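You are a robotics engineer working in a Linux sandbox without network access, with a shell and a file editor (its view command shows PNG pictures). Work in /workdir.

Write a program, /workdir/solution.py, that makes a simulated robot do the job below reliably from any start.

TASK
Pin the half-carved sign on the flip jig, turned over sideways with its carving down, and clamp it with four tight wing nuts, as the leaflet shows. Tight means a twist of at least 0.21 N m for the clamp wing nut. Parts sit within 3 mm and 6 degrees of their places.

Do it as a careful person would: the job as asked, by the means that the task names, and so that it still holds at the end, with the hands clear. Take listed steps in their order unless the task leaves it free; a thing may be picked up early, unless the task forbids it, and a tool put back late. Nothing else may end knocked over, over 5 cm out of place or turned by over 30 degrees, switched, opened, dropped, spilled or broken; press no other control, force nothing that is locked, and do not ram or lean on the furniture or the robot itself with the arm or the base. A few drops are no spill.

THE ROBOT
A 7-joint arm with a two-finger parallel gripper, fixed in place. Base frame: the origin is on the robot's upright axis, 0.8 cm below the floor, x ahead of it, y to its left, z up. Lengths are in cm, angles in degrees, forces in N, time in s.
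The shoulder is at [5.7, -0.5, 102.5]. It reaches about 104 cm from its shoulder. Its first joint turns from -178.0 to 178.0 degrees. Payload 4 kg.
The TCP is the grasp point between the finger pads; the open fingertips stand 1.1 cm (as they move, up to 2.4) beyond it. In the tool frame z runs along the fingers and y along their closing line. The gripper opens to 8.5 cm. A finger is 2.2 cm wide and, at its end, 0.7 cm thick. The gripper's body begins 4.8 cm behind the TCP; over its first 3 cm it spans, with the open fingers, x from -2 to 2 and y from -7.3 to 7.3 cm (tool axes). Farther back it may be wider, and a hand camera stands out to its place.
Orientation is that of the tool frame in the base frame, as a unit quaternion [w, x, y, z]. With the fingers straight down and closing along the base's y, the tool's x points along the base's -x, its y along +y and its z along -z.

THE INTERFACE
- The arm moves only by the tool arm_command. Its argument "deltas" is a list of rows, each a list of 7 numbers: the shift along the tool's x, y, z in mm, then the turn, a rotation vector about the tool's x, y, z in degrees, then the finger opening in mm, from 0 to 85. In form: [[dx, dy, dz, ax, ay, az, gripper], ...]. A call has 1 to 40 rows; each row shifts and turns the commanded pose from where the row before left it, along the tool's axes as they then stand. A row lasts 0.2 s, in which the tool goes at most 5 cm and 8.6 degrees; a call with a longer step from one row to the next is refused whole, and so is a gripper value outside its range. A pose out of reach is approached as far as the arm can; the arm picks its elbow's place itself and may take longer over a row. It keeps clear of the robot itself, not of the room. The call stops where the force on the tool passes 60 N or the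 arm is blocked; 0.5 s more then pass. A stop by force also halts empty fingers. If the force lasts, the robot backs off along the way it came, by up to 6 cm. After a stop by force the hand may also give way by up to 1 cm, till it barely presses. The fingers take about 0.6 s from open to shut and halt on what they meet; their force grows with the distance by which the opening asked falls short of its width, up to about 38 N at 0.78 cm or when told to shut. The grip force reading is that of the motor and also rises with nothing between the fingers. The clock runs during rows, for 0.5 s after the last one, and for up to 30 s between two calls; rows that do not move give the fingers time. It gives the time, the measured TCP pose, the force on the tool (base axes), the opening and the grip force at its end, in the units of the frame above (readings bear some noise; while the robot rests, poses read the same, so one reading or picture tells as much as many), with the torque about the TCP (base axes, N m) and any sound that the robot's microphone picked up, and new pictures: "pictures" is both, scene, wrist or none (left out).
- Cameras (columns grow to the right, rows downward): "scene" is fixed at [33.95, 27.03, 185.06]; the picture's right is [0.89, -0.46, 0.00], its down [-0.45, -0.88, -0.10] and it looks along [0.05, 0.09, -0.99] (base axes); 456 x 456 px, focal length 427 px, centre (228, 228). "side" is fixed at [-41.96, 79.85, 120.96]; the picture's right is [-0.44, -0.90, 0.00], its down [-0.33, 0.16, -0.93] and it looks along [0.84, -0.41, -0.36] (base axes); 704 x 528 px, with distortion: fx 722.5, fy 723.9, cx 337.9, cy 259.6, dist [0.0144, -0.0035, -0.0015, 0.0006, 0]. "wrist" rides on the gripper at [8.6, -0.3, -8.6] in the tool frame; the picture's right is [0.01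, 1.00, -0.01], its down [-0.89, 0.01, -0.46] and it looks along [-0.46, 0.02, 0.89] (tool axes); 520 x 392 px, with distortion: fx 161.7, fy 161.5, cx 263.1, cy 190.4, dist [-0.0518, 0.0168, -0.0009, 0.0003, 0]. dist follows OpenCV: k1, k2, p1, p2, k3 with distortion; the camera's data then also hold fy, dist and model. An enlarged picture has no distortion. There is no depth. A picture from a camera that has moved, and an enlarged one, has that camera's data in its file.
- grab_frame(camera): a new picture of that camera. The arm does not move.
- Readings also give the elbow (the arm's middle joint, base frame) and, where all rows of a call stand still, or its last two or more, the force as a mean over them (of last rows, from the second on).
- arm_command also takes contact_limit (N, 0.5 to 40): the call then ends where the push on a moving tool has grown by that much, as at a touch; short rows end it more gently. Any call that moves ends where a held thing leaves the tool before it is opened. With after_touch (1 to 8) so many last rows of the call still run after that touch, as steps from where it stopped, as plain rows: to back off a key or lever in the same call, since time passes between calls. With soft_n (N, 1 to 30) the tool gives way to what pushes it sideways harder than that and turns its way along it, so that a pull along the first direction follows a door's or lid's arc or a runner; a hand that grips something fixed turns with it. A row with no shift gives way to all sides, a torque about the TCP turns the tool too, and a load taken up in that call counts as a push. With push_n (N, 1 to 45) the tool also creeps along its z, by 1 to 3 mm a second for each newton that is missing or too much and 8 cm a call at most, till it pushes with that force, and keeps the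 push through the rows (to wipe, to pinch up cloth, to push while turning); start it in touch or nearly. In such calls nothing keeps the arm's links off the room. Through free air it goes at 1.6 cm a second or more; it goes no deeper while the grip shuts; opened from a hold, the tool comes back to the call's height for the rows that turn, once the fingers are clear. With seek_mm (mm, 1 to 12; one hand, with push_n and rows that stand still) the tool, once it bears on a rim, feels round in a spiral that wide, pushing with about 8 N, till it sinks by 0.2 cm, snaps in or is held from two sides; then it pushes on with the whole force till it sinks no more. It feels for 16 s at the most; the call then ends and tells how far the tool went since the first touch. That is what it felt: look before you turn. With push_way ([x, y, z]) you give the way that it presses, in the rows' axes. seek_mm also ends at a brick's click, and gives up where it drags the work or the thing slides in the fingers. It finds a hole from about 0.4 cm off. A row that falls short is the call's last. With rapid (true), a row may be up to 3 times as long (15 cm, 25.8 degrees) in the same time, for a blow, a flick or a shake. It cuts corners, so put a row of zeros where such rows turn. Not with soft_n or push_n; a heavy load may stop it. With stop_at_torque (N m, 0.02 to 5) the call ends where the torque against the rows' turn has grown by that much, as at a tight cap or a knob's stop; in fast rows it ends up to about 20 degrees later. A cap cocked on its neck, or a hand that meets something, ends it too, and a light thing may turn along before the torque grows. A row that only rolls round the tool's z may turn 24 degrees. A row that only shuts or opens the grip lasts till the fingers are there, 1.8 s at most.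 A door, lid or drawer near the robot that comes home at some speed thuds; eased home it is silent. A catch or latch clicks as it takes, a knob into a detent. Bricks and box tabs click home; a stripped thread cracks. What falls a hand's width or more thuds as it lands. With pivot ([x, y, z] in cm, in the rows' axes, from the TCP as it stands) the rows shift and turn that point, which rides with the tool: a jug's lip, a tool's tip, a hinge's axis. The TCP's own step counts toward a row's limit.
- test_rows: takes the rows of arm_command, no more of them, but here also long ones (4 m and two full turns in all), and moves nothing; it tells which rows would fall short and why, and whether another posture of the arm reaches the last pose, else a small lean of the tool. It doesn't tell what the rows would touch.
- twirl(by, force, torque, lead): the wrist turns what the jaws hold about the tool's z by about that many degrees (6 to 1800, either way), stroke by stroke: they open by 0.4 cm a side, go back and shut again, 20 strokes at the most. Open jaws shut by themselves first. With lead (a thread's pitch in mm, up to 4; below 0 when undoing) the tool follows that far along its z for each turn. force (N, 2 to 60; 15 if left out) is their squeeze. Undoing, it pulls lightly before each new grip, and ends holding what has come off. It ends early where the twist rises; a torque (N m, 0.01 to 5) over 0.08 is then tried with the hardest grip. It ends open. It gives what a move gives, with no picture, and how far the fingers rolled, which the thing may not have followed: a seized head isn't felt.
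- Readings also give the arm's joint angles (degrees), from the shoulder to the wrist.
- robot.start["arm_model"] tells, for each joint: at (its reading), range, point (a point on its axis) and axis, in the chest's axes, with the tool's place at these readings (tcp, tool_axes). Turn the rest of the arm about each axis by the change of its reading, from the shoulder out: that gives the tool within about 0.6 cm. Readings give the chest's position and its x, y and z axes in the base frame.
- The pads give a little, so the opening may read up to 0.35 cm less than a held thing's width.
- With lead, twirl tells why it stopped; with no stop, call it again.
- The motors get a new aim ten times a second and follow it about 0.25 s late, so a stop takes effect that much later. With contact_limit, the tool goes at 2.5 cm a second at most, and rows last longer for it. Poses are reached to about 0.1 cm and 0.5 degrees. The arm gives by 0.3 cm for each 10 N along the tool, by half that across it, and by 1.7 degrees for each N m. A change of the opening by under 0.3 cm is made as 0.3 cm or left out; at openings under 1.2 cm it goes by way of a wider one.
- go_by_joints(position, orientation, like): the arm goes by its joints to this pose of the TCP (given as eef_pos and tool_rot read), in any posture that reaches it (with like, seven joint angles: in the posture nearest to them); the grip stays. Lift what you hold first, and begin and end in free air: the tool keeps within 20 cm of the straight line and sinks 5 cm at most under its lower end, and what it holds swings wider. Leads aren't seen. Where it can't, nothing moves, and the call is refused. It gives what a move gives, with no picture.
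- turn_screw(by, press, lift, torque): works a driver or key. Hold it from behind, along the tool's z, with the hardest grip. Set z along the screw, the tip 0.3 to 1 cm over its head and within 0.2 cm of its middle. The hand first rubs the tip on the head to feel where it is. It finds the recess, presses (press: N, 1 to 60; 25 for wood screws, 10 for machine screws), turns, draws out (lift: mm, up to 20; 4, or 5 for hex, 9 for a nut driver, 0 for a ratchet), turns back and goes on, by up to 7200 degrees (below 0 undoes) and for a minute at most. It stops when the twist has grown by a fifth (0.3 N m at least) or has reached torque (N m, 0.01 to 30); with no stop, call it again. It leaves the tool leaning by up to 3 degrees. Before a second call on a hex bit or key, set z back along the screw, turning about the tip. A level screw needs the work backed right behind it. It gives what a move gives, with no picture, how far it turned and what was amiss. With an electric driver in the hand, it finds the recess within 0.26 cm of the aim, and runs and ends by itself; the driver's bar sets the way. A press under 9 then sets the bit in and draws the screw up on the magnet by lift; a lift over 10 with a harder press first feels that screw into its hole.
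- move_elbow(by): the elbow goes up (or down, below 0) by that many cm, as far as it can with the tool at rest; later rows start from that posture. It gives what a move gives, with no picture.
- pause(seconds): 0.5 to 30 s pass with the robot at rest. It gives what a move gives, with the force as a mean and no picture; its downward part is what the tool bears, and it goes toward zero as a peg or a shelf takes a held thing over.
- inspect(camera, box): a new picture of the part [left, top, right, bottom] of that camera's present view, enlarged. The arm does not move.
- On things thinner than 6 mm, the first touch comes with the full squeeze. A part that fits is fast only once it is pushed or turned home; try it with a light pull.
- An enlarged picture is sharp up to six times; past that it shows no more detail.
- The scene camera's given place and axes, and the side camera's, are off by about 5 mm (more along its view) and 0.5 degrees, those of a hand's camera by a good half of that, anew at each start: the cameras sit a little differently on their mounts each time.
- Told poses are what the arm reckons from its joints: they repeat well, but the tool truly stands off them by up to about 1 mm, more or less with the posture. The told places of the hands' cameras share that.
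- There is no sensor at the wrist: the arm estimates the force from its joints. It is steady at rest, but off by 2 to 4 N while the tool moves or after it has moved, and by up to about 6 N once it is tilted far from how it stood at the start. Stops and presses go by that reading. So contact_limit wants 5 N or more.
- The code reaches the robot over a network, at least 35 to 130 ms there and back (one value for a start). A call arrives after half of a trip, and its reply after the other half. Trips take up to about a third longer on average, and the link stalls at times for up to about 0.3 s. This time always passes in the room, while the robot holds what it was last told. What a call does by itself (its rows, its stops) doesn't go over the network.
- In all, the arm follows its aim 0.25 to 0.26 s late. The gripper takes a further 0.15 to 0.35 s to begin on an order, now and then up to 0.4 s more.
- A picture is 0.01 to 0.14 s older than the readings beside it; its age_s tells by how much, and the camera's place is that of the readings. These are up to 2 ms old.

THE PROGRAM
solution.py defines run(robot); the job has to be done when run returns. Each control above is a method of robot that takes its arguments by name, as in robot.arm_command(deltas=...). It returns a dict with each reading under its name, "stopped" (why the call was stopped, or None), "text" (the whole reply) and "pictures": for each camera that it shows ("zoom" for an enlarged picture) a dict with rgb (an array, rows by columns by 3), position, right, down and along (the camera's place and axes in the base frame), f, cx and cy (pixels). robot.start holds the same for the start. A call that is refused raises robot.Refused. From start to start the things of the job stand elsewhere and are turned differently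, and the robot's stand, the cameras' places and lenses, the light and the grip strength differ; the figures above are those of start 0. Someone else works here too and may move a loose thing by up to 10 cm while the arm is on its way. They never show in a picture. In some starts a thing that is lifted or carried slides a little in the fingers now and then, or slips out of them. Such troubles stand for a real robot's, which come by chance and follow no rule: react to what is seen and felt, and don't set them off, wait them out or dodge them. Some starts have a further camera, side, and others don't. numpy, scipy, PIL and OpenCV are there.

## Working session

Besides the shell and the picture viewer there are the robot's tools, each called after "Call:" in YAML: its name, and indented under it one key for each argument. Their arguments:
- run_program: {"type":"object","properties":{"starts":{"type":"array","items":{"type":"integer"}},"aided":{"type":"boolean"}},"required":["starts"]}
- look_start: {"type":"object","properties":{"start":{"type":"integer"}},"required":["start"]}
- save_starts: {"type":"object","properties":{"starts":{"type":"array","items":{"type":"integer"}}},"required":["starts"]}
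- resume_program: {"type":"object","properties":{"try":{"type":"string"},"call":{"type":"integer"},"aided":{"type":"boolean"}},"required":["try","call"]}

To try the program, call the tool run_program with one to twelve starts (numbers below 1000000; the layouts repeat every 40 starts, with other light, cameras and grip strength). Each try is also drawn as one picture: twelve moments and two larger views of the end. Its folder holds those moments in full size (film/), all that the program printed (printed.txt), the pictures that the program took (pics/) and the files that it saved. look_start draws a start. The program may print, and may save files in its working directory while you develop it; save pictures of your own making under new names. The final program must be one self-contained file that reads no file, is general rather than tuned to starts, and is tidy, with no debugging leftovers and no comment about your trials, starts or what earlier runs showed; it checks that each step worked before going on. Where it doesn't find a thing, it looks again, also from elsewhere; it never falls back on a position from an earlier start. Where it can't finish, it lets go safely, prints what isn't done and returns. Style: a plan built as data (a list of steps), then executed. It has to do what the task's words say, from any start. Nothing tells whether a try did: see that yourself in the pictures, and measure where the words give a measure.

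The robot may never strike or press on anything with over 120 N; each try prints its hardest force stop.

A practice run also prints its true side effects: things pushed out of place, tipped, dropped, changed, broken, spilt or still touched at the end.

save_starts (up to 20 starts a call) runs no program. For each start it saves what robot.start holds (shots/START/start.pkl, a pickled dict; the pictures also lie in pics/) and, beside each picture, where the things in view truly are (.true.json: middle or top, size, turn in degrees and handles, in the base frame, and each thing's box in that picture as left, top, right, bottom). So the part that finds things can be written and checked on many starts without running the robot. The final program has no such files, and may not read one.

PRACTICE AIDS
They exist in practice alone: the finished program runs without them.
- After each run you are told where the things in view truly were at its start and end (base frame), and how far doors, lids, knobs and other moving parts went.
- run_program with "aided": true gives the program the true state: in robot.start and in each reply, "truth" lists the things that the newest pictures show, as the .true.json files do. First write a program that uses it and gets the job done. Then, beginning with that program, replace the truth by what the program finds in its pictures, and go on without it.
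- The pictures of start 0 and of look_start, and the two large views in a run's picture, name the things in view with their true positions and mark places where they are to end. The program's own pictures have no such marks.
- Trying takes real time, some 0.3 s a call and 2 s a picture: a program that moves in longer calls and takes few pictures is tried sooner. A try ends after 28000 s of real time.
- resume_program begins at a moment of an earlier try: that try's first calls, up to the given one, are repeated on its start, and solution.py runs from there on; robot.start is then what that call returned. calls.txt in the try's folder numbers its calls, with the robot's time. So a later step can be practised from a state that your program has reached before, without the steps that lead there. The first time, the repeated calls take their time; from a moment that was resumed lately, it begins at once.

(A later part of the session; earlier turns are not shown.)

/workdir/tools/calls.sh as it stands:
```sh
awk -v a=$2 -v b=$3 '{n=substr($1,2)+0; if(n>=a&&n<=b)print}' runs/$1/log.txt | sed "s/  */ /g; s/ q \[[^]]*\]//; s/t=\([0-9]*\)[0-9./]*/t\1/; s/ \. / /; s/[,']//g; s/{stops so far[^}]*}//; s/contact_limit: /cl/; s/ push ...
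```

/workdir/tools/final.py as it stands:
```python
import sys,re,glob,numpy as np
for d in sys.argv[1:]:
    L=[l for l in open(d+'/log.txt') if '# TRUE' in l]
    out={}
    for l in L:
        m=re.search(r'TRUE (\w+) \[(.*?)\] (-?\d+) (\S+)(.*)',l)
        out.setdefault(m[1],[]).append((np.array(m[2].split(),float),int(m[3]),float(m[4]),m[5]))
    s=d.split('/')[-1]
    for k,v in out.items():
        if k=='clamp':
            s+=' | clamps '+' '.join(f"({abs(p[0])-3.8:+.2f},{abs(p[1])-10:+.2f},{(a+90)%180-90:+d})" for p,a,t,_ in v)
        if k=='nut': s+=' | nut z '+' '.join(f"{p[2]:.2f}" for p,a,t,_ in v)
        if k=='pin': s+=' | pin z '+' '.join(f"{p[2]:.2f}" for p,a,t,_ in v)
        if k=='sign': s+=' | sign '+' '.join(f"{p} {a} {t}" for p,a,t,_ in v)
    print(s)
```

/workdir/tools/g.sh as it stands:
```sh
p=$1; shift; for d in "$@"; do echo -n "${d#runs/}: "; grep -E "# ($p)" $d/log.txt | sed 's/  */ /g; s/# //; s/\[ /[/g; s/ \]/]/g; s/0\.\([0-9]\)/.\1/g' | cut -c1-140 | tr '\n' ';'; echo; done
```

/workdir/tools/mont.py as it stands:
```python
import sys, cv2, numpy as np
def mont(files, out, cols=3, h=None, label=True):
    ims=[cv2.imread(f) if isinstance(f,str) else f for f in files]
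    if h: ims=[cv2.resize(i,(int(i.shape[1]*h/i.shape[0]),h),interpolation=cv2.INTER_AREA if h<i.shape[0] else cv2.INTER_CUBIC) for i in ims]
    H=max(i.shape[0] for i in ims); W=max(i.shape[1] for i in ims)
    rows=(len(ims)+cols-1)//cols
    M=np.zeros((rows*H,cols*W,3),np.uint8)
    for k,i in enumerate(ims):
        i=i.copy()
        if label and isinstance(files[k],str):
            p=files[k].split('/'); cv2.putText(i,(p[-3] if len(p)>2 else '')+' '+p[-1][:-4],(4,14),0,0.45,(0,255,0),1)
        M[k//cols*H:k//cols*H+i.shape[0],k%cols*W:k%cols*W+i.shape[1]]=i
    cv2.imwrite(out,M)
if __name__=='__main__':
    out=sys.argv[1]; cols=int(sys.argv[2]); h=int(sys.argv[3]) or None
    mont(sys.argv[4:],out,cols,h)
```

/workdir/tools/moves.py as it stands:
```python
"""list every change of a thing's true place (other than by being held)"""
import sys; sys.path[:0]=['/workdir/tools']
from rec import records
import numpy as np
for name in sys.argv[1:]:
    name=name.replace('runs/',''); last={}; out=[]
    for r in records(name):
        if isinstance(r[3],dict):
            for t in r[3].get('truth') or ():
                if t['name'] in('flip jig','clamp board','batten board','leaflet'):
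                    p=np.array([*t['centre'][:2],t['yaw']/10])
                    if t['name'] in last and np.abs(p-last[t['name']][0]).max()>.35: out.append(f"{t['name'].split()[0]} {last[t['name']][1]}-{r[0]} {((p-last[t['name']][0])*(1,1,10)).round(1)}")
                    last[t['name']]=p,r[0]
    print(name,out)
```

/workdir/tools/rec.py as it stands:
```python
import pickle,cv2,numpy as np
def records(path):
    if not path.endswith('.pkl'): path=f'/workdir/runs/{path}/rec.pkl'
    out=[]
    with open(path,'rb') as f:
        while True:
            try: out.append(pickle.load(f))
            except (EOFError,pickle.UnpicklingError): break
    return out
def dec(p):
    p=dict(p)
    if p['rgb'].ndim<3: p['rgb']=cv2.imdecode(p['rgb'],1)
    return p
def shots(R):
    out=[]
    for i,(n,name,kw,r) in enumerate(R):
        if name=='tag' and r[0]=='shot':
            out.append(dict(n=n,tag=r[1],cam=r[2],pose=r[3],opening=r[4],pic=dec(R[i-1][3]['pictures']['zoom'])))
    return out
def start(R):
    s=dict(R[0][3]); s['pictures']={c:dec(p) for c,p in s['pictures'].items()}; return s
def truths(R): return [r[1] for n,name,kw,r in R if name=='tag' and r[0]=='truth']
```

Call:
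run_program:
  starts: [29,60,62,64,65,66,68,69]
  aided: true

```text
start 29: the program ran to its end; ended at 1728 s after 991 calls; force stops 0; side effects: none; picture: runs/036_start29/film.png
truly, at the start (base frame, cm): flip jig middle [58.8, 27.9, 78.7], turned -65.0 degrees; half-carved sign middle [44.6, 48.5, 80.6], turned 115.0 degrees; dowel pin middle [58.9, 2.6, 77.0], turned 105.0 degrees; dowel pin middle [63.8, -4.9, 77.0], turned -69.0 degrees; toe clamp middle [60.5, 9.7, 77.2], turned 174.0 degrees; toe clamp middle [65.2, 2.9, 77.2], turned -20.0 degrees; toe clamp middle [86.1, 6.5, 76.8], turned -57.0 degrees; toe clamp middle [79.5, -7.1, 75.5], turned -81.0 degrees; clamp wing nut middle [51.7, 3.6, 75.3], turned 122.0 degrees; clamp wing nut middle [60.7, -2.5, 76.9], turned 45.0 degrees; clamp wing nut middle [63.7, -14.9, 75.3], turned -4.0 degrees; clamp wing nut middle [71.5, -8.5, 75.2], turned 150.0 degrees; batten board middle [45.8, 46.8, 77.3], turned -60.0 degrees; clamp board middle [70.1, 4.6, 75.4], turned -57.0 degrees
truly, at the end (base frame, cm): flip jig middle [58.4, 27.7, 78.7], turned -66.0 degrees; half-carved sign middle [58.4, 27.7, 80.7], turned 114.0 degrees; dowel pin middle [52.5, 25.0, 80.7], turned 141.0 degrees; dowel pin middle [64.4, 30.4, 80.7], turned -50.0 degrees; toe clamp middle [47.8, 27.0, 81.1], turned 114.0 degrees; toe clamp middle [69.1, 28.3, 81.1], turned -66.0 degrees; toe clamp middle [50.8, 20.1, 81.1], turned 114.0 degrees; toe clamp middle [66.0, 35.2, 81.1], turned -66.0 degrees; clamp wing nut middle [50.9, 20.2, 82.7], turned 47.0 degrees; clamp wing nut middle [69.0, 28.3, 82.7], turned 48.0 degrees; clamp wing nut middle [65.9, 35.2, 82.7], turned -129.0 degrees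; clamp wing nut middle [47.8, 27.1, 82.7], turned -118.0 degrees; clamp board middle [70.1, 4.7, 75.4], turned -57.0 degrees; batten board middle [46.0, 46.5, 77.3], turned -59.0 degrees; leaflet middle [86.5, 40.5, 87.8], turned -62.0 degrees
put on clamp 3: a part is no longer where it was measured
The sign is pinned and clamped.

start 60: the program ran to its end; ended at 1625 s after 856 calls; force stops 0; side effects: none; picture: runs/036_start60/film.png
truly, at the start (base frame, cm): flip jig middle [37.4, 40.7, 77.4], turned -20.0 degrees; half-carved sign middle [19.0, 50.5, 79.7], turned -101.0 degrees; dowel pin middle [51.3, 19.4, 75.8], turned 105.0 degrees; dowel pin middle [58.9, 14.6, 75.8], turned 134.0 degrees; toe clamp middle [60.7, 29.9, 75.9], turned -85.0 degrees; toe clamp middle [78.4, 27.2, 74.2], turned 57.0 degrees; toe clamp middle [66.6, 43.1, 74.7], turned -70.0 degrees; toe clamp middle [65.8, 10.8, 75.1], turned 58.0 degrees; clamp wing nut middle [48.1, 17.9, 75.6], turned -39.0 degrees; clamp wing nut middle [46.6, 26.8, 73.9], turned -168.0 degrees; clamp wing nut middle [63.2, 16.5, 75.6], turned 55.0 degrees; clamp wing nut middle [71.3, 18.4, 73.9], turned -3.0 degrees; clamp board middle [60.7, 25.9, 74.1], turned -32.0 degrees
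truly, at the end (base frame, cm): flip jig middle [37.5, 40.9, 77.4], turned -21.0 degrees; half-carved sign middle [37.5, 40.9, 79.5], turned 159.0 degrees; dowel pin middle [39.9, 47.0, 79.5], turned 130.0 degrees; dowel pin middle [35.1, 34.7, 79.5], turned 163.0 degrees; toe clamp middle [44.7, 48.8, 79.8], turned -21.0 degrees; toe clamp middle [37.6, 51.6, 79.8], turned -22.0 degrees; toe clamp middle [37.4, 30.2, 79.8], turned 159.0 degrees; toe clamp middle [30.3, 32.9, 79.8], turned 159.0 degrees; clamp wing nut middle [44.6, 48.8, 81.4], turned -13.0 degrees; clamp wing nut middle [37.4, 30.2, 81.4], turned 41.0 degrees; clamp wing nut middle [30.3, 32.9, 81.4], turned 166.0 degrees; clamp wing nut middle [37.5, 51.6, 81.4], turned -11.0 degrees; clamp board middle [60.7, 25.9, 74.1], turned -32.0 degrees; batten board middle [17.3, 52.9, 76.2], turned -16.0 degrees; leaflet middle [61.3, 64.4, 86.5], turned -44.0 degrees
put on clamp 4: a part is no longer where it was measured
The sign is pinned and clamped.

start 62: the program ran to its end; ended at 1527 s after 752 calls; force stops 0; side effects: none; picture: runs/036_start62/film.png
truly, at the start (base frame, cm): flip jig middle [25.6, 44.5, 78.2], turned -24.0 degrees; half-carved sign middle [5.5, 65.3, 79.9], turned 166.0 degrees; dowel pin middle [38.6, 22.3, 76.4], turned 152.0 degrees; dowel pin middle [47.2, 18.6, 76.4], turned 97.0 degrees; toe clamp middle [40.8, 32.7, 76.6], turned 151.0 degrees; toe clamp middle [54.0, 35.9, 76.6], turned 37.0 degrees; toe clamp middle [62.4, 45.7, 74.8], turned -168.0 degrees; toe clamp middle [53.0, 18.4, 76.6], turned -68.0 degrees; clamp wing nut middle [45.5, 25.3, 76.2], turned -69.0 degrees; clamp wing nut middle [42.7, 40.3, 76.2], turned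 -112.0 degrees; clamp wing nut middle [60.1, 24.4, 74.5], turned 39.0 degrees; clamp wing nut middle [64.4, 29.5, 74.5], turned -66.0 degrees; clamp board middle [47.2, 30.6, 74.7], turned -23.0 degrees
truly, at the end (base frame, cm): flip jig middle [25.5, 44.4, 78.2], turned -24.0 degrees; half-carved sign middle [25.5, 44.4, 80.3], turned 156.0 degrees; dowel pin middle [28.3, 50.7, 80.3], turned -170.0 degrees; dowel pin middle [22.7, 38.1, 80.3], turned 129.0 degrees; toe clamp middle [33.4, 52.3, 80.7], turned -24.0 degrees; toe clamp middle [17.7, 36.4, 80.7], turned 156.0 degrees; toe clamp middle [26.1, 55.6, 80.7], turned -24.0 degrees; toe clamp middle [24.9, 33.2, 80.7], turned 155.0 degrees; clamp wing nut middle [33.4, 52.3, 82.3], turned 60.0 degrees; clamp wing nut middle [17.7, 36.4, 82.3], turned 56.0 degrees; clamp wing nut middle [24.9, 33.2, 82.3], turned -121.0 degrees; clamp wing nut middle [26.1, 55.6, 82.3], turned 60.0 degrees; clamp board middle [47.2, 30.6, 74.7], turned -23.0 degrees; batten board middle [8.0, 65.0, 76.5], turned -23.0 degrees; leaflet middle [41.8, 73.7, 87.1], turned -41.0 degrees
The sign is pinned and clamped.

start 64: the program ran to its end; ended at 1400 s after 727 calls; force stops 0; side effects: none; picture: runs/036_start64/film.png
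truly, at the start (base frame, cm): flip jig middle [30.3, 43.3, 77.9], turned -29.0 degrees; half-carved sign middle [9.3, 54.7, 80.3], turned 80.0 degrees; dowel pin middle [37.5, 23.0, 76.3], turned -24.0 degrees; dowel pin middle [44.2, 17.9, 76.3], turned 160.0 degrees; toe clamp middle [48.3, 37.4, 76.5], turned 168.0 degrees; toe clamp middle [45.3, 14.9, 76.5], turned -94.0 degrees; toe clamp middle [64.0, 35.9, 74.9], turned 9.0 degrees; toe clamp middle [66.9, 26.6, 74.9], turned -30.0 degrees; clamp wing nut middle [33.2, 23.9, 76.2], turned 154.0 degrees; clamp wing nut middle [41.2, 32.0, 76.2], turned 169.0 degrees; clamp wing nut middle [53.2, 33.0, 76.2], turned -30.0 degrees; clamp wing nut middle [52.7, 25.0, 76.2], turned 165.0 degrees; clamp board middle [46.9, 28.2, 74.8], turned -38.0 degrees; leaflet middle [54.7, 65.9, 87.2], turned -44.0 degrees
truly, at the end (base frame, cm): flip jig middle [29.1, 41.2, 77.9], turned -27.0 degrees; half-carved sign middle [29.1, 41.2, 79.8], turned 152.0 degrees; dowel pin middle [31.9, 46.7, 79.8], turned 8.0 degrees; dowel pin middle [26.2, 35.7, 79.8], turned 131.0 degrees; toe clamp middle [21.6, 34.5, 80.1], turned 153.0 degrees; toe clamp middle [36.5, 47.9, 80.1], turned -27.0 degrees; toe clamp middle [30.2, 51.2, 80.1], turned -28.0 degrees; toe clamp middle [27.9, 31.2, 80.1], turned 152.0 degrees; clamp wing nut middle [36.5, 47.9, 81.6], turned 177.0 degrees; clamp wing nut middle [30.2, 51.2, 81.6], turned 173.0 degrees; clamp wing nut middle [21.6, 34.5, 81.6], turned -5.0 degrees; clamp wing nut middle [27.9, 31.2, 81.6], turned 160.0 degrees; clamp board middle [46.9, 28.2, 74.8], turned -38.0 degrees; batten board middle [8.5, 55.3, 76.8], turned -23.0 degrees; leaflet middle [54.7, 65.9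, 87.2], turned -44.0 degrees
The sign is pinned and clamped.

start 65: the program ran to its end; ended at 1506 s after 789 calls; force stops 0; side effects: none; picture: runs/036_start65/film.png
truly, at the start (base frame, cm): flip jig middle [54.9, 36.7, 77.4], turned -51.0 degrees; half-carved sign middle [47.3, 59.1, 79.4], turned 43.0 degrees; dowel pin middle [56.2, 9.9, 75.7], turned -158.0 degrees; dowel pin middle [61.4, 3.0, 75.7], turned -167.0 degrees; toe clamp middle [69.3, 21.1, 75.9], turned -49.0 degrees; toe clamp middle [70.9, 10.8, 75.9], turned 51.0 degrees; toe clamp middle [88.6, 15.5, 74.3], turned 43.0 degrees; toe clamp middle [64.8, -2.9, 75.4], turned -104.0 degrees; clamp wing nut middle [59.3, 14.0, 75.6], turned 134.0 degrees; clamp wing nut middle [61.3, 17.2, 75.6], turned -57.0 degrees; clamp wing nut middle [70.2, 4.6, 75.6], turned 4.0 degrees; clamp wing nut middle [78.6, 11.2, 75.6], turned -38.0 degrees; clamp board middle [66.9, 12.6, 74.1], turned -53.0 degrees
truly, at the end (base frame, cm): flip jig middle [55.1, 36.7, 77.4], turned -52.0 degrees; half-carved sign middle [55.1, 36.7, 79.3], turned 129.0 degrees; dowel pin middle [50.1, 32.7, 79.3], turned -126.0 degrees; dowel pin middle [60.1, 40.7, 79.3], turned -137.0 degrees; toe clamp middle [65.0, 39.9, 79.7], turned -52.0 degrees; toe clamp middle [45.2, 33.6, 79.7], turned 128.0 degrees; toe clamp middle [49.8, 27.8, 79.7], turned 129.0 degrees; toe clamp middle [60.3, 45.6, 79.7], turned -52.0 degrees; clamp wing nut middle [45.2, 33.6, 81.2], turned -34.0 degrees; clamp wing nut middle [64.9, 39.9, 81.2], turned 148.0 degrees; clamp wing nut middle [60.4, 45.6, 81.2], turned -32.0 degrees; clamp wing nut middle [49.8, 27.8, 81.2], turned 148.0 degrees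; clamp board middle [66.9, 12.6, 74.1], turned -53.0 degrees; batten board middle [47.7, 60.5, 76.1], turned -86.0 degrees; leaflet middle [84.3, 51.2, 86.6], turned -64.0 degrees
screw down nut 1: a part is not where it was seen
The sign is pinned and clamped.

start 66: the program ran to its end; ended at 1228 s after 666 calls; force stops 0; side effects: none; picture: runs/036_start66/film.png
truly, at the start (base frame, cm): flip jig middle [25.8, 55.4, 77.8], turned 176.0 degrees; half-carved sign middle [4.2, 61.3, 80.0], turned -151.0 degrees; dowel pin middle [40.4, 32.4, 76.0], turned 125.0 degrees; dowel pin middle [47.6, 26.5, 76.0], turned 47.0 degrees; toe clamp middle [48.9, 44.7, 76.2], turned -71.0 degrees; toe clamp middle [55.8, 36.9, 76.2], turned -79.0 degrees; toe clamp middle [53.8, 52.1, 76.2], turned 50.0 degrees; toe clamp middle [62.8, 42.1, 76.2], turned -32.0 degrees; clamp wing nut middle [45.5, 25.9, 75.9], turned -22.0 degrees; clamp wing nut middle [43.1, 40.3, 75.9], turned 164.0 degrees; clamp wing nut middle [53.0, 28.5, 75.9], turned 132.0 degrees; clamp wing nut middle [54.7, 23.3, 74.1], turned 109.0 degrees; clamp board middle [50.9, 37.8, 74.3], turned -40.0 degrees
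truly, at the end (base frame, cm): flip jig middle [25.8, 55.4, 77.8], turned 176.0 degrees; half-carved sign middle [25.8, 55.4, 79.9], turned -4.0 degrees; dowel pin middle [25.3, 48.6, 79.9], turned 155.0 degrees; dowel pin middle [26.2, 62.2, 79.9], turned 80.0 degrees; toe clamp middle [29.0, 44.7, 80.2], turned 175.0 degrees; toe clamp middle [30.4, 65.5, 80.2], turned -4.0 degrees; toe clamp middle [22.5, 65.9, 80.2], turned -4.0 degrees; toe clamp middle [21.1, 45.3, 80.2], turned 175.0 degrees; clamp wing nut middle [30.4, 65.4, 81.9], turned 25.0 degrees; clamp wing nut middle [21.2, 45.3, 81.9], turned -152.0 degrees; clamp wing nut middle [29.0, 44.8, 81.9], turned -157.0 degrees; clamp wing nut middle [22.6, 65.9, 81.9], turned -151.0 degrees; batten board middle [2.7, 63.4, 76.4], turned -9.0 degrees; leaflet middle [51.5, 76.0, 86.7], turned -22.0 degrees; clamp board middle [50.9, 37.8, 74.3], turned -40.0 degrees
The sign is pinned and clamped.

start 68: the program ran to its end; ended at 1349 s after 776 calls; force stops 0; side effects: none; picture: runs/036_start68/film.png
truly, at the start (base frame, cm): flip jig middle [29.5, 42.8, 77.2], turned -116.0 degrees; half-carved sign middle [9.7, 53.7, 79.3], turned 21.0 degrees; dowel pin middle [46.1, 24.9, 75.6], turned 64.0 degrees; dowel pin middle [53.6, 20.5, 75.6], turned 54.0 degrees; toe clamp middle [52.8, 34.0, 75.7], turned 163.0 degrees; toe clamp middle [70.0, 28.2, 74.1], turned -137.0 degrees; toe clamp middle [58.8, 43.5, 75.7], turned 122.0 degrees; toe clamp middle [56.3, 24.8, 75.7], turned 7.0 degrees; clamp wing nut middle [46.1, 31.7, 75.4], turned 119.0 degrees; clamp wing nut middle [43.4, 26.1, 75.4], turned 57.0 degrees; clamp wing nut middle [59.3, 11.0, 73.8], turned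 8.0 degrees; clamp wing nut middle [55.7, 17.1, 75.4], turned -177.0 degrees
truly, at the end (base frame, cm): flip jig middle [29.5, 42.7, 77.2], turned -117.0 degrees; half-carved sign middle [29.5, 42.7, 79.2], turned 63.0 degrees; dowel pin middle [23.8, 45.6, 79.2], turned 124.0 degrees; dowel pin middle [35.2, 39.9, 79.1], turned 72.0 degrees; toe clamp middle [36.6, 35.1, 79.5], turned -116.0 degrees; toe clamp middle [22.5, 50.4, 79.5], turned 63.0 degrees; toe clamp middle [19.3, 43.8, 79.5], turned 63.0 degrees; toe clamp middle [39.8, 41.7, 79.5], turned -117.0 degrees; clamp wing nut middle [36.5, 35.1, 81.1], turned -171.0 degrees; clamp wing nut middle [22.5, 50.4, 81.1], turned -134.0 degrees; clamp wing nut middle [19.2, 43.8, 81.1], turned 38.0 degrees; clamp wing nut middle [39.8, 41.7, 81.1], turned -172.0 degrees; batten board middle [7.6, 55.8, 75.9], turned -26.0 degrees; clamp board middle [55.0, 31.4, 74.0], turned -31.0 degrees; leaflet middle [52.3, 71.6, 86.4], turned -47.0 degrees
The sign is pinned and clamped.

start 69: the program ran to its end; ended at 2869 s after 2264 calls; force stops 0; side effects: none; picture: runs/036_start69/film.png
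truly, at the start (base frame, cm): flip jig middle [58.8, 27.9, 78.7], turned -65.0 degrees; half-carved sign middle [44.6, 48.5, 80.6], turned 115.0 degrees; dowel pin middle [58.9, 2.6, 77.0], turned 105.0 degrees; dowel pin middle [63.8, -4.9, 77.0], turned -69.0 degrees; toe clamp middle [60.5, 9.7, 77.2], turned 174.0 degrees; toe clamp middle [65.2, 2.8, 77.2], turned -20.0 degrees; toe clamp middle [86.1, 6.5, 76.8], turned -57.0 degrees; toe clamp middle [79.5, -7.2, 75.5], turned -81.0 degrees; clamp wing nut middle [50.5, 2.6, 75.3], turned 128.0 degrees; clamp wing nut middle [60.7, -2.5, 76.9], turned 45.0 degrees; clamp wing nut middle [63.1, -12.2, 75.2], turned 67.0 degrees; clamp wing nut middle [71.5, -8.5, 75.2], turned 150.0 degrees; clamp board middle [70.1, 4.6, 75.4], turned -57.0 degrees
truly, at the end (base frame, cm): flip jig middle [58.7, 27.7, 78.7], turned -66.0 degrees; half-carved sign middle [58.7, 27.7, 80.7], turned 115.0 degrees; dowel pin middle [52.7, 25.0, 80.7], turned 127.0 degrees; dowel pin middle [64.6, 30.4, 80.7], turned -48.0 degrees; toe clamp middle [48.1, 27.0, 81.1], turned 114.0 degrees; toe clamp middle [69.3, 28.3, 81.1], turned -66.0 degrees; toe clamp middle [51.2, 20.2, 81.1], turned 115.0 degrees; toe clamp middle [66.2, 35.2, 81.1], turned -66.0 degrees; clamp wing nut middle [51.2, 20.1, 82.7], turned -135.0 degrees; clamp wing nut middle [69.3, 28.3, 82.7], turned 48.0 degrees; clamp wing nut middle [48.1, 27.0, 82.7], turned 62.0 degrees; clamp wing nut middle [66.2, 35.2, 82.7], turned -132.0 degrees; clamp board middle [70.1, 4.6, 75.4], turned -57.0 degrees; batten board middle [45.8, 46.8, 77.3], turned -60.0 degrees; leaflet middle [86.5, 40.4, 87.8], turned -62.0 degrees
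screw down nut 2: a part is not where it was seen
screw down nut 4: a part is not where it was seen
screw down nut 4: a part is not where it was seen
screw down nut 4: a part is not where it was seen
screw down nut 4: a part is not where it was seen
screw down nut 4: a part is not where it was seen
The sign is pinned and clamped.
```

```bash
cd /workdir && python3 tools/moves.py runs/036*; python3 tools/final.py runs/036*; bash tools/g.sh "plan|down|route" runs/036* | cut -c1-150 | head -90
```

```text
036_start29 []
036_start60 []
036_start62 []
036_start64 ['flip 51-52 [-1.4 -1.9  2. ]']
036_start65 []
036_start66 []
036_start68 []
036_start69 []
036_start29 | sign [0.   0.   0.59] 180 180.0 | pin z 0.59 0.59 | clamps (-0.02,+0.02,+0) (+0.11,+0.07,+0) (+0.01,+0.15,+0) (-0.09,+0.11,+0) | nut z 2.61 2.61 2.61 2.61
036_start60 | sign [0.   0.   0.57] 180 180.0 | pin z 0.57 0.57 | clamps (+0.13,+0.00,+0) (-0.06,+0.08,-1) (-0.06,+0.08,+0) (+0.09,+0.09,+0) | nut z 2.48 2.48 2.48 2.48
036_start62 | sign [-0.    0.    0.57] 180 180.0 | pin z 0.57 0.57 | clamps (+0.06,-0.02,+0) (-0.07,+0.03,+0) (+0.02,+0.04,+0) (+0.02,+0.04,-1) | nut z 2.48 2.48 2.48 2.48
036_start64 | sign [-0.    0.    0.53] 179 180.0 | pin z 0.53 0.53 | clamps (+0.02,+0.02,+0) (-0.07,-0.02,+0) (+0.06,+0.02,-1) (-0.04,+0.06,-1) | nut z 2.45 2.45 2.45 2.45
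036_start65 | sign [0.   0.   0.54] -179 180.0 | pin z 0.54 0.54 | clamps (-0.02,+0.07,+0) (+0.06,+0.01,+0) (-0.01,+0.02,+1) (+0.06,-0.06,+0) | nut z 2.51 2.51 2.51 2.51
036_start66 | sign [0.   0.   0.64] 180 180.0 | pin z 0.64 0.64 | clamps (+0.01,+0.13,-1) (-0.03,+0.07,+0) (+0.09,-0.07,+0) (+0.07,+0.08,-1) | nut z 2.58 2.58 2.58 2.58
036_start68 | sign [0.   0.   0.52] 179 180.0 | pin z 0.52 0.42 | clamps (-0.04,+0.04,+0) (+0.09,-0.01,-1) (-0.13,-0.08,-1) (+0.00,-0.03,-1) | nut z 2.48 2.48 2.48 2.48
036_start69 | sign [0.   0.   0.58] -180 180.0 | pin z 0.58 0.58 | clamps (-0.01,+0.00,-1) (+0.08,-0.04,-1) (-0.07,+0.00,+0) (-0.07,+0.00,-1) | nut z 2.60 2.60 2.60 2.60
036_start29: [186] route 70 8.77 12.41 195;[192] plan 34 18 False [-.11 -.05 -.04];[203] down 12 12 1.4 [.9 5.7 11.4];[217] route 58 1.18 .8 345;[223]
036_start60: [176] route 22 5.45 52.94 315;[182] plan 18 14 False [-.01 -.03 0.];[193] down 34 22 2.05 [-4.5 .6 17.7];[211] route 31 12.35 23.58 120;[
036_start62: [140] route 36 6.03 32.79 330;[146] plan 18 14 False [.01 .09 -.06];[157] down 12 12 1.45 [-.4 -1.1 5.5];[172] route 59 11.32 7.66 240;[1
036_start64: [180] route 63 7.65 51.65 330;[186] plan 34 14 False [-.03 -.01 -.03];[197] down 26 14 1.52 [3.1 -9.2 23.3];[215] route 27 7.56 27.85 345
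036_start65: [180] route 43 1.08 19.79 330;[186] plan 12 12 False [-.02 -.03 .04];[197] down 12 12 1.22 [.8 .2 1.2];[211] route 60 1.52 9.29 315;[217]
036_start66: [145] route 6 5.88 28.02 345;[153] plan 18 14 False [-.05 -0. -.04];[170] down 26 18 1.86 [-3.6 -.5 9.3];[185] route 3 5.6 7.46 345;[191]
036_start68: [202] route 43 13.67 24.78 45;[208] plan 34 26 False [-.02 0. -.03];[219] down 26 18 1.76 [.7 .9 4.9];[242] route 41 8.96 2.16 15;[248] p
036_start69: [178] route 70 8.77 12.41 195;[184] plan 34 18 False [-.02 .08 .07];[195] down 12 12 1.28 [-1.7 .1 15.9];[209] route 58 1.19 .8 345;[215]
```

```bash
cd /workdir && cat src/90_plan.py; grep -n -E "found|examined|nut [0-9]|CHECK|nut" runs/036_start69/log.txt | cut -c1-220 | tail -90
```

```text
# ---------------------------------------------------------------- the plan

Step = namedtuple("Step", "name action arguments")

PLAN = ([Step("find the things", survey, ()), Step("make room to work", make_room, ())]
        + [Step(f"put in pin {k}", fit_pin, (hole,)) for k, hole in enumerate(HOLES, 1)]
        + [Step("turn the sign over onto the pins", fit_sign, ())]
        + [Step(f"put on clamp {k}", fit_clamp, (stud,)) for k, stud in enumerate(STUDS, 1)]
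        + [Step(f"screw down nut {k}", fit_nut, (stud,)) for k, stud in enumerate(STUDS, 1)])

ATTEMPTS = 7


def free_hand(bench):
    """Lift the hand clear of the work and put down what it holds."""
    arm = bench.arm
    if bench.held and arm.opening < 0.25:
        bench.held = None
    if not bench.held:
        arm.grip(min(arm.opening + 1, 8.5))
    arm.step(arm.raised(arm.pose, arm.pose[2, 3] + 3), 0.5)
    if bench.held and bench.held.shape is SIGN:
        rest_sign(bench, shift((bench.stand.corners[:, 2].max() - bench.level + SIGN_HALF[2] * bench.scale) * Z)
                  @ bench.stand.pose)
    elif bench.held:
        lay_down(bench)
    straighten_up(bench)
    arm.rise(bench.safe_height + 4)


def carry_out(bench, step):
    """Try a step; after trouble, free the hand, look over the bench and try again. Tell whether it was done."""
    for attempt in range(ATTEMPTS):
        try:
            if attempt:
                free_hand(bench)
            if attempt and step.action is not survey:
                survey_again(bench)
            step.action(bench, *step.arguments)
            checkpoint(bench, step.name)
            return True
        except Exception as trouble:
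            print(f"{step.name}: {trouble}")
            DEBUG('TROUBLE', str(trouble) if isinstance(trouble, Trouble) else 'CRASH ' + __import__('traceback').format_exc()); checkpoint(bench, 'trouble')
    return False


def run(robot):
    robot = Spy(robot)
    bench = Bench(Arm(robot))
    left = list(PLAN)
    RESUME(bench, left)
    while left and carry_out(bench, left[0]):
        del left[0]
    try:
        free_hand(bench)
    except Exception as trouble:
        print(f"clearing the hand: {trouble}")
    report(bench, PIN, SIGN, CLAMP, NUT, camera='wrist')
    print("Not done: " + ", ".join(step.name for step in left) if left else "The sign is pinned and clamped.")
349:[402] # CHECK nut sc=0.73 tilt=1.4/0 ERR [ 0.01  0.07 -0.05] 0
350:[402] # STATE examined
434:[482] # STATE screw down nut 1
440:[489] # examined [0.25 0.23]
441:[489] # CHECK nut sc=0.24 tilt=60.5/128 ERR [-0.01 -0.02  0.14] -176
442:[489] # STATE examined
452:[581] # found
453:[581] # CHECK nut sc=0.75 tilt=0.4/0 ERR [-0.07  0.04 -0.04] -0
454:[581] # CHECK nut sc=0.59 tilt=0.7/0 ERR [-0.06  0.01 -0.04] -0
455:[581] # STATE found
460:[587] # examined [0.76 0.73]
461:[587] # CHECK nut sc=0.75 tilt=1.3/0 ERR [-0.06 -0.   -0.01] 0
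462:[587] # STATE examined
478:[605] # examined [0.77 0.75]
479:[605] # CHECK nut sc=0.77 tilt=1.6/0 ERR [ 0.01 -0.01 -0.04] 0
480:[605] # STATE examined
556:[677] # STATE screw down nut 2
562:[684] # examined [0.74 0.79]
563:[684] # CHECK nut sc=0.77 tilt=1.6/0 ERR [-0.05 -0.03 -0.04] 0
564:[684] # STATE examined
580:[702] # examined [0.69 0.74]
581:[702] # CHECK nut sc=0.72 tilt=1.5/0 ERR [-0.01  0.05 -0.05] 0
582:[702] # STATE examined
661:[777] # STATE screw down nut 3
666:[862] # found
667:[862] # STATE found
671:[943] # found
672:[943] # CHECK nut sc=0.46 tilt=147.8/0 ERR [-40.2   10.76  -7.26] 176
673:[943] # STATE found
679:[950] # examined [0.13 0.  ]
680:[950] # CHECK nut sc=0.07 tilt=138.9/0 ERR [-40.79  11.27  -9.1 ] 170
681:[950] # STATE examined
693:[1044] # found
694:[1044] # STATE found
698:[1126] # found
699:[1126] # CHECK nut sc=0.47 tilt=41.1/0 ERR [-10.85   9.28  -7.  ] 150
700:[1126] # STATE found
705:[1132] # examined [0.06 0.21]
706:[1132] # CHECK nut sc=0.13 tilt=44.6/0 ERR [-10.83   9.36  -8.49] 146
707:[1132] # STATE examined
719:[1226] # found
720:[1226] # STATE found
724:[1309] # found
725:[1309] # CHECK nut sc=0.47 tilt=40.5/0 ERR [-4.91 10.24 -7.  ] 162
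726:[1309] # STATE found
731:[1315] # examined [0.03 0.26]
732:[1315] # CHECK nut sc=0.14 tilt=61.2/0 ERR [-4.81  9.76 -6.29] 155
733:[1315] # STATE examined
745:[1409] # found
746:[1409] # STATE found
750:[1493] # found
751:[1493] # STATE found
753:[1575] # found
754:[1575] # STATE found
756:[1618] # found
757:[1618] # CHECK nut sc=0.72 tilt=147.5/128 ERR [4.21 7.33 0.35] -8
758:[1618] # STATE found
764:[1625] # examined [0.07 0.01]
765:[1625] # CHECK nut sc=0.04 tilt=147.6/128 ERR [4.05 7.8  1.49] -9
766:[1625] # STATE examined
778:[1719] # found
779:[1719] # STATE found
783:[1803] # found
784:[1803] # STATE found
786:[1885] # found
787:[1885] # STATE found
789:[1934] # found
790:[1934] # CHECK nut sc=0.80 tilt=147.4/128 ERR [5.57 8.15 0.32] -42
791:[1934] # STATE found
798:[1942] # examined [0.41 0.  ]
799:[1942] # CHECK nut sc=0.24 tilt=132.9/128 ERR [5.35 8.27 2.17] -47
800:[1942] # STATE examined
812:[2036] # found
813:[2036] # STATE found
817:[2120] # found
818:[2120] # STATE found
820:[2162] # found
821:[2162] # CHECK nut sc=0.58 tilt=121.1/128 ERR [0.06 0.2  0.18] 4
822:[2162] # STATE found
827:[2168] # examined [0.54 0.54]
828:[2168] # CHECK nut sc=0.55 tilt=123.8/128 ERR [-0.02 -0.04  0.09] -1
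829:[2168] # STATE examined
845:[2186] # examined [0.75 0.73]
846:[2186] # CHECK nut sc=0.75 tilt=1.7/0 ERR [0.   0.05 0.  ] 180
847:[2186] # STATE examined
925:[2260] # STATE screw down nut 4
936:[2264] # TRUE nut [  3.83 -10.05   2.6 ] -70 0 
937:[2264] # TRUE nut [3.88 9.96 2.6 ] 113 0 
938:[2264] # TRUE nut [ -3.79 -10.     2.6 ] 127 0 
939:[2264] # TRUE nut [-3.73 10.    2.6 ] -67 0 
```

```bash
cd /workdir && bash tools/calls.sh 036_start69 482 492; ls runs/036_start69/pics | awk -F_ '$1>=483 && $1<=490 || $1>=1612 && $1<=1625|| $1>=2160 && $1<=2169' | tr '\n' ' '; cat tools/lab.py tools/show.py
```

```text
[482] # whole 0.62 0.57 [-0. 0.01 -0.04]
[482] # clamp 0.89 [-0.05 -0.08 0.04] [-0.43 0.48 -0.45]
[482] # STATE screw down nut 1
[483] arm 2 t844 [69.43 28.66 88.51] F [-0.3 1.9 1.6] M [-0.36 -0.07 -0.07] w 4.0 
[484] arm 1 t844 [69.42 28.62 90.94] F [0.8 -0.4 1.3] M [0.04 0.06 0.08] w 4.0 
[485] arm 10 t847 [49.62 6.69 91.06] F [-0.4 1.3 0.7] M [-0.13 -0.11 -0.01] w 4.0 
[486] arm 3 t848 [49.62 6.67 83.6] F [-0.8 0.3 1.8] M [-0.13 -0.1 -0.03] w 4.0 
[488] arm 13 t852 [50.38 2.76 83.62] F [2.6 0.0 0.4] M [-0.23 0.32 0.08] w 4.0 
[489] # examined [0.25 0.23]
[489] # CHECK nut sc=0.24 tilt60 ERR [-0.01 -0.02 0.14] -176
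[489] # STATE examined
[489] # TROUBLE a part is not where it was seen
[489] # STATE trouble
[490] arm 2 t857 [50.38 2.76 83.61] F [2.5 0.2 0.4] M [-0.25 0.31 0.08] w 5.0 
[491] arm 7 t859 [50.35 2.76 86.58] F [1.3 1.9 0.1] M [-0.4 0.09 -0.04] w 5.0 
[492] arm 3 t861 [50.41 2.75 95.05] F [0.4 0.6 1.6] M [-0.1 0.1 0.04] w 5.0 
1612_zoom.json 1612_zoom.png 1613_zoom.json 1613_zoom.png 1614_zoom.json 1614_zoom.png 1615_zoom.json 1615_zoom.png 1616_zoom.json 1616_zoom.png 1617_zoom.json 1617_zoom.png 1618_zoom.json 1618_zoom.png 1619_zoom.json 1619_zoom.png 1620_zoom.json 1620_zoom.png 1621_zoom.json 1621_zoom.png 1622_zoom.json 1622_zoom.png 1623_zoom.json 1623_zoom.png 1624_zoom.json 1624_zoom.png 1625_zoom.json 1625_zoom.png 2160_zoom.json 2160_zoom.png 2161_zoom.json 2161_zoom.png 2162_zoom.json 2162_zoom.png 2163_zoom.json 2163_zoom.png 2164_zoom.json 2164_zoom.png 2165_zoom.json 2165_zoom.png 2166_zoom.json 2166_zoom.png 2167_zoom.json 2167_zoom.png 2168_zoom.json 2168_zoom.png 2169_zoom.json 2169_zoom.png import sys,os,time; sys.path[:0]=['/workdir','/workdir/tools']
import glob
exec(''.join(open(f).read() for f in sorted(glob.glob('/workdir/src/*.py'))))
from rec import records,dec,shots,start as rstart,truths
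from mont import mont
np.set_printoptions(precision=3, suppress=True, linewidth=200)
class Fake:
    def __init__(s,st): s.start=st
    def inspect(s,camera,box): return {'pictures':{'zoom':s.start['pictures'][camera]}}
class Lab:
    def __init__(s,name):
        s.R=records(name); s.S=shots(s.R); s.arm=Arm(Fake(rstart(s.R))); T=truths(s.R); s.T=T[0] if T else None
        for sh in s.S:
            sh['view']=View(getattr(s.arm,sh['cam']),sh['pic'],[Thing((hand_shape if sh['cam']=='scene' else fingers_shape)(round(sh['opening'],1)),sh['pose'])]); sh['view'].rgb=sh['pic']['rgb']
    def g(s,n): return [t for t in s.T if t['name']==n]
    def views(s,tag,cam=None): return [sh['view'] for sh in s.S if sh['tag']==tag and cam in (None,sh['cam'])]
    @property
    def scale(s): return s.g('flip jig')[0]['size'][1]/28
    def jig(s):
        J=s.g('flip jig')[0]; return Thing(JIG,standing([*J['centre'][:2],J['foot_top_z'][0]+JIG_HEIGHT*s.scale],J['yaw']),s.scale)
def draw(view,things,k=2,col=(0,255,0),crop=None):
    im=cv2.resize(view.rgb[:,:,::-1],None,fx=k,fy=k,interpolation=cv2.INTER_CUBIC)
    for t in things:
        ch=view.visible(t)
        for p in view.project(t.edges(ch)[0]): cv2.circle(im,tuple(np.round(((p+.5)*k-.5)*16).astype(int)),14,col,-1,cv2.LINE_AA,4)
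    if crop:
        c=((view.project(things[0].middle)+.5)*k).astype(int); im=cv2.getRectSubPix(im,(crop,crop),tuple(map(float,c)))
    return im
def desc(t): return f"o={t.origin} yaw={heading(t.pose[:3,0]):.1f} tilt={t.tilt:.1f} s={t.scale:.3f} sc={t.score:.2f}"
def fixd(c): return f"{c.fix[:3,3]} {Rotation.from_matrix(c.fix[:3,:3]).as_rotvec(degrees=True)}"
def calib(L):
    j=L.jig(); V=L.views('jigw'); w=L.arm.wrist
    P=L.views('pads')[0]; sh=[s for s in L.S if s['tag']=='pads'][0]; P.screens=[]
    pads=Thing(pads_shape(6.025),sh['pose']); res=[]
    for a,b in product((-.4,0,.4),repeat=2):
        w.fix=shift((a,b,0)); adjust([(pads,P)],{w:w.doubt},.25); res.append((rate(pads,[P]),w.fix))
    w.fix=max(res,key=lambda r:r[0])[1]
    for k in range(3): adjust([(j,v) for v in V]+[(pads,P)],{j:slack(1,1,0.1,2,.0001),w:w.doubt},.4 if k<2 else .2)
    W=L.views('jig'); js=best_of([fit(j.at(shift((a,b,0))@j.pose),W,slack(1,1,1,2),.6) for a,b in product((-1,0,1),repeat=2)])
    L.arm.scene.fix=inv(W[0].told)@j.pose@inv(js.pose)@W[0].told
    L.J=j; return j
def guess(L,t):
    sh={'toe clamp':CLAMP,'clamp wing nut':NUT,'dowel pin':PIN}[t['name']]
    th=Thing(sh,standing(np.zeros(3),t['yaw']),L.scale); th.pose=shift(t['centre']-th.middle)@th.pose; return th
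_d=open('/workdir/exp/devbase.py').read(); exec(_d[_d.index('NAMES='):])
class Replay:
    """moves are replayed in order; inspects take the nearest recorded box before the next move"""
    class Refused(Exception): pass
    def __init__(s,name):
        s.R=[r for r in records(name)]; s.T=(truths(s.R) or [None])[0]; s.R=[r for r in s.R if r[1] not in('tag','grab_frame')]; s.start=rstart(s.R); s.i=1; s.n=0
    def inspect(s,camera,box):
        j=s.i; c=[]
        while j<len(s.R) and s.R[j][1] in('inspect','test_rows'):
            if s.R[j][2].get('camera')==camera: c.append(s.R[j])
            j+=1
        r=min(c,key=lambda r:np.abs(np.array(r[2]['box'])-box).sum()); s.n=r[0]
        return {'pictures':{'zoom':dec(r[3]['pictures']['zoom'])}}
    def __getattr__(s,name):
        def call(**kw):
            while s.R[s.i][1]!=name: s.i+=1
            r=s.R[s.i]; s.i+=1; s.n=r[0]
            if isinstance(r[3],str): raise s.Refused(r[3])
            return r[3]
        return call
_vi=View.__init__
def _vinit(s,c,p,*a): _vi(s,c,p,*a); s.rgb=p['rgb']
View.__init__=_vinit
def DEBUG(*a): print('#',*a)
def CHECK(*a): pass
def checkpoint(*a): pass
def truebench(st):
    import pickle
    from truth import truth
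    T=truth(st); T2=truth(st+40 if st<40 else st-40); g=lambda n:[t for t in T if t['name']==n] or [t for t in T2 if t['name']==n]
    b=Bench(Arm(Fake(pickle.load(open(f'/workdir/shots/{st}/start.pkl','rb')))))
    J=g('flip jig')[0]; s=b.scale=J['size'][1]/28; b.level=J['foot_top_z'][0]
    b.jig=Thing(JIG,standing([*J['centre'][:2],b.level+JIG_HEIGHT*s],J['yaw']),s)
    def mk(sh,t,sc=s,dy=0):
        th=Thing(sh,standing(np.zeros(3),t['yaw']+dy),sc); th.pose=shift(t['centre']-th.middle)@th.pose; return th
    b.board=mk(BOARD,g('clamp board')[0]) if g('clamp board') else None; b.sign=mk(SIGN,g('half-carved sign')[0])
    b.stand=mk(stand_shape(5.7),g('batten board')[0],1) if g('batten board') else Thing(stand_shape(5.7), standing([*b.sign.origin[:2], b.level], heading(b.sign.origin) - 120))
    if g('leaflet'): b.leaflet=mk(LEAFLET,g('leaflet')[0],1)
    b.loose=[mk(CLAMP,t,s,180) for t in g('toe clamp')]+[mk(NUT,t) for t in g('clamp wing nut')]
    return b
class Run:
    """a recorded run: bench at a checkpoint, views by call number, truths"""
    def __init__(s,name,n=10**6):
        s.R=records(name); s.a=Arm(Fake(rstart(s.R))); s.b=Bench(s.a); s.state(n)
    def state(s,n):
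        st=[r[3][1] for r in s.R if r[1]=='tag' and r[3][0]=='state']; ns=[r[0] for r in s.R if r[1]=='tag' and r[3][0]=='state']
        restore(s.b,([x for x,k in zip(st,ns) if k<=n] or st[:1])[-1]); return s.b
    def view(s,n,screens=()):
        s.a.read([r[3] for r in s.R if r[0]<=n and isinstance(r[3],dict) and 'eef_pos' in r[3]][-1])
        r=[r for r in s.R if r[0]==n and r[1]=='inspect'][0]; c=r[2]['camera']
        return View(getattr(s.a,c),dec(r[3]['pictures']['zoom']),[s.a.body(c=='wrist'),*screens])
    def true(s,name,n=10**6):
        for r in s.R[::-1]:
            if r[0]<=n and isinstance(r[3],dict):
                c=[t for t in r[3].get('truth') or () if t['name']==name]
                if c: return c
import sys; sys.path.append('/workdir/tools')
from rec import records,dec
from mont import mont
import cv2
ims=[]
for a in sys.argv[3:]:
    run,ns=a.split(':'); R={r[0]:r for r in records(run) if r[1]=='inspect'}
    for n in ns.split(','):
        n=max(k for k in R if k<=int(n)); im=dec(R[n][3]['pictures']['zoom'])['rgb'][:,:,::-1].copy(); cv2.putText(im,f'{run[9:]}:{n}',(4,20),0,.7,(0,255,0),2); ims.append(im)
mont(ims,'/workdir/view/m.png',int(sys.argv[1]),int(sys.argv[2]))
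```

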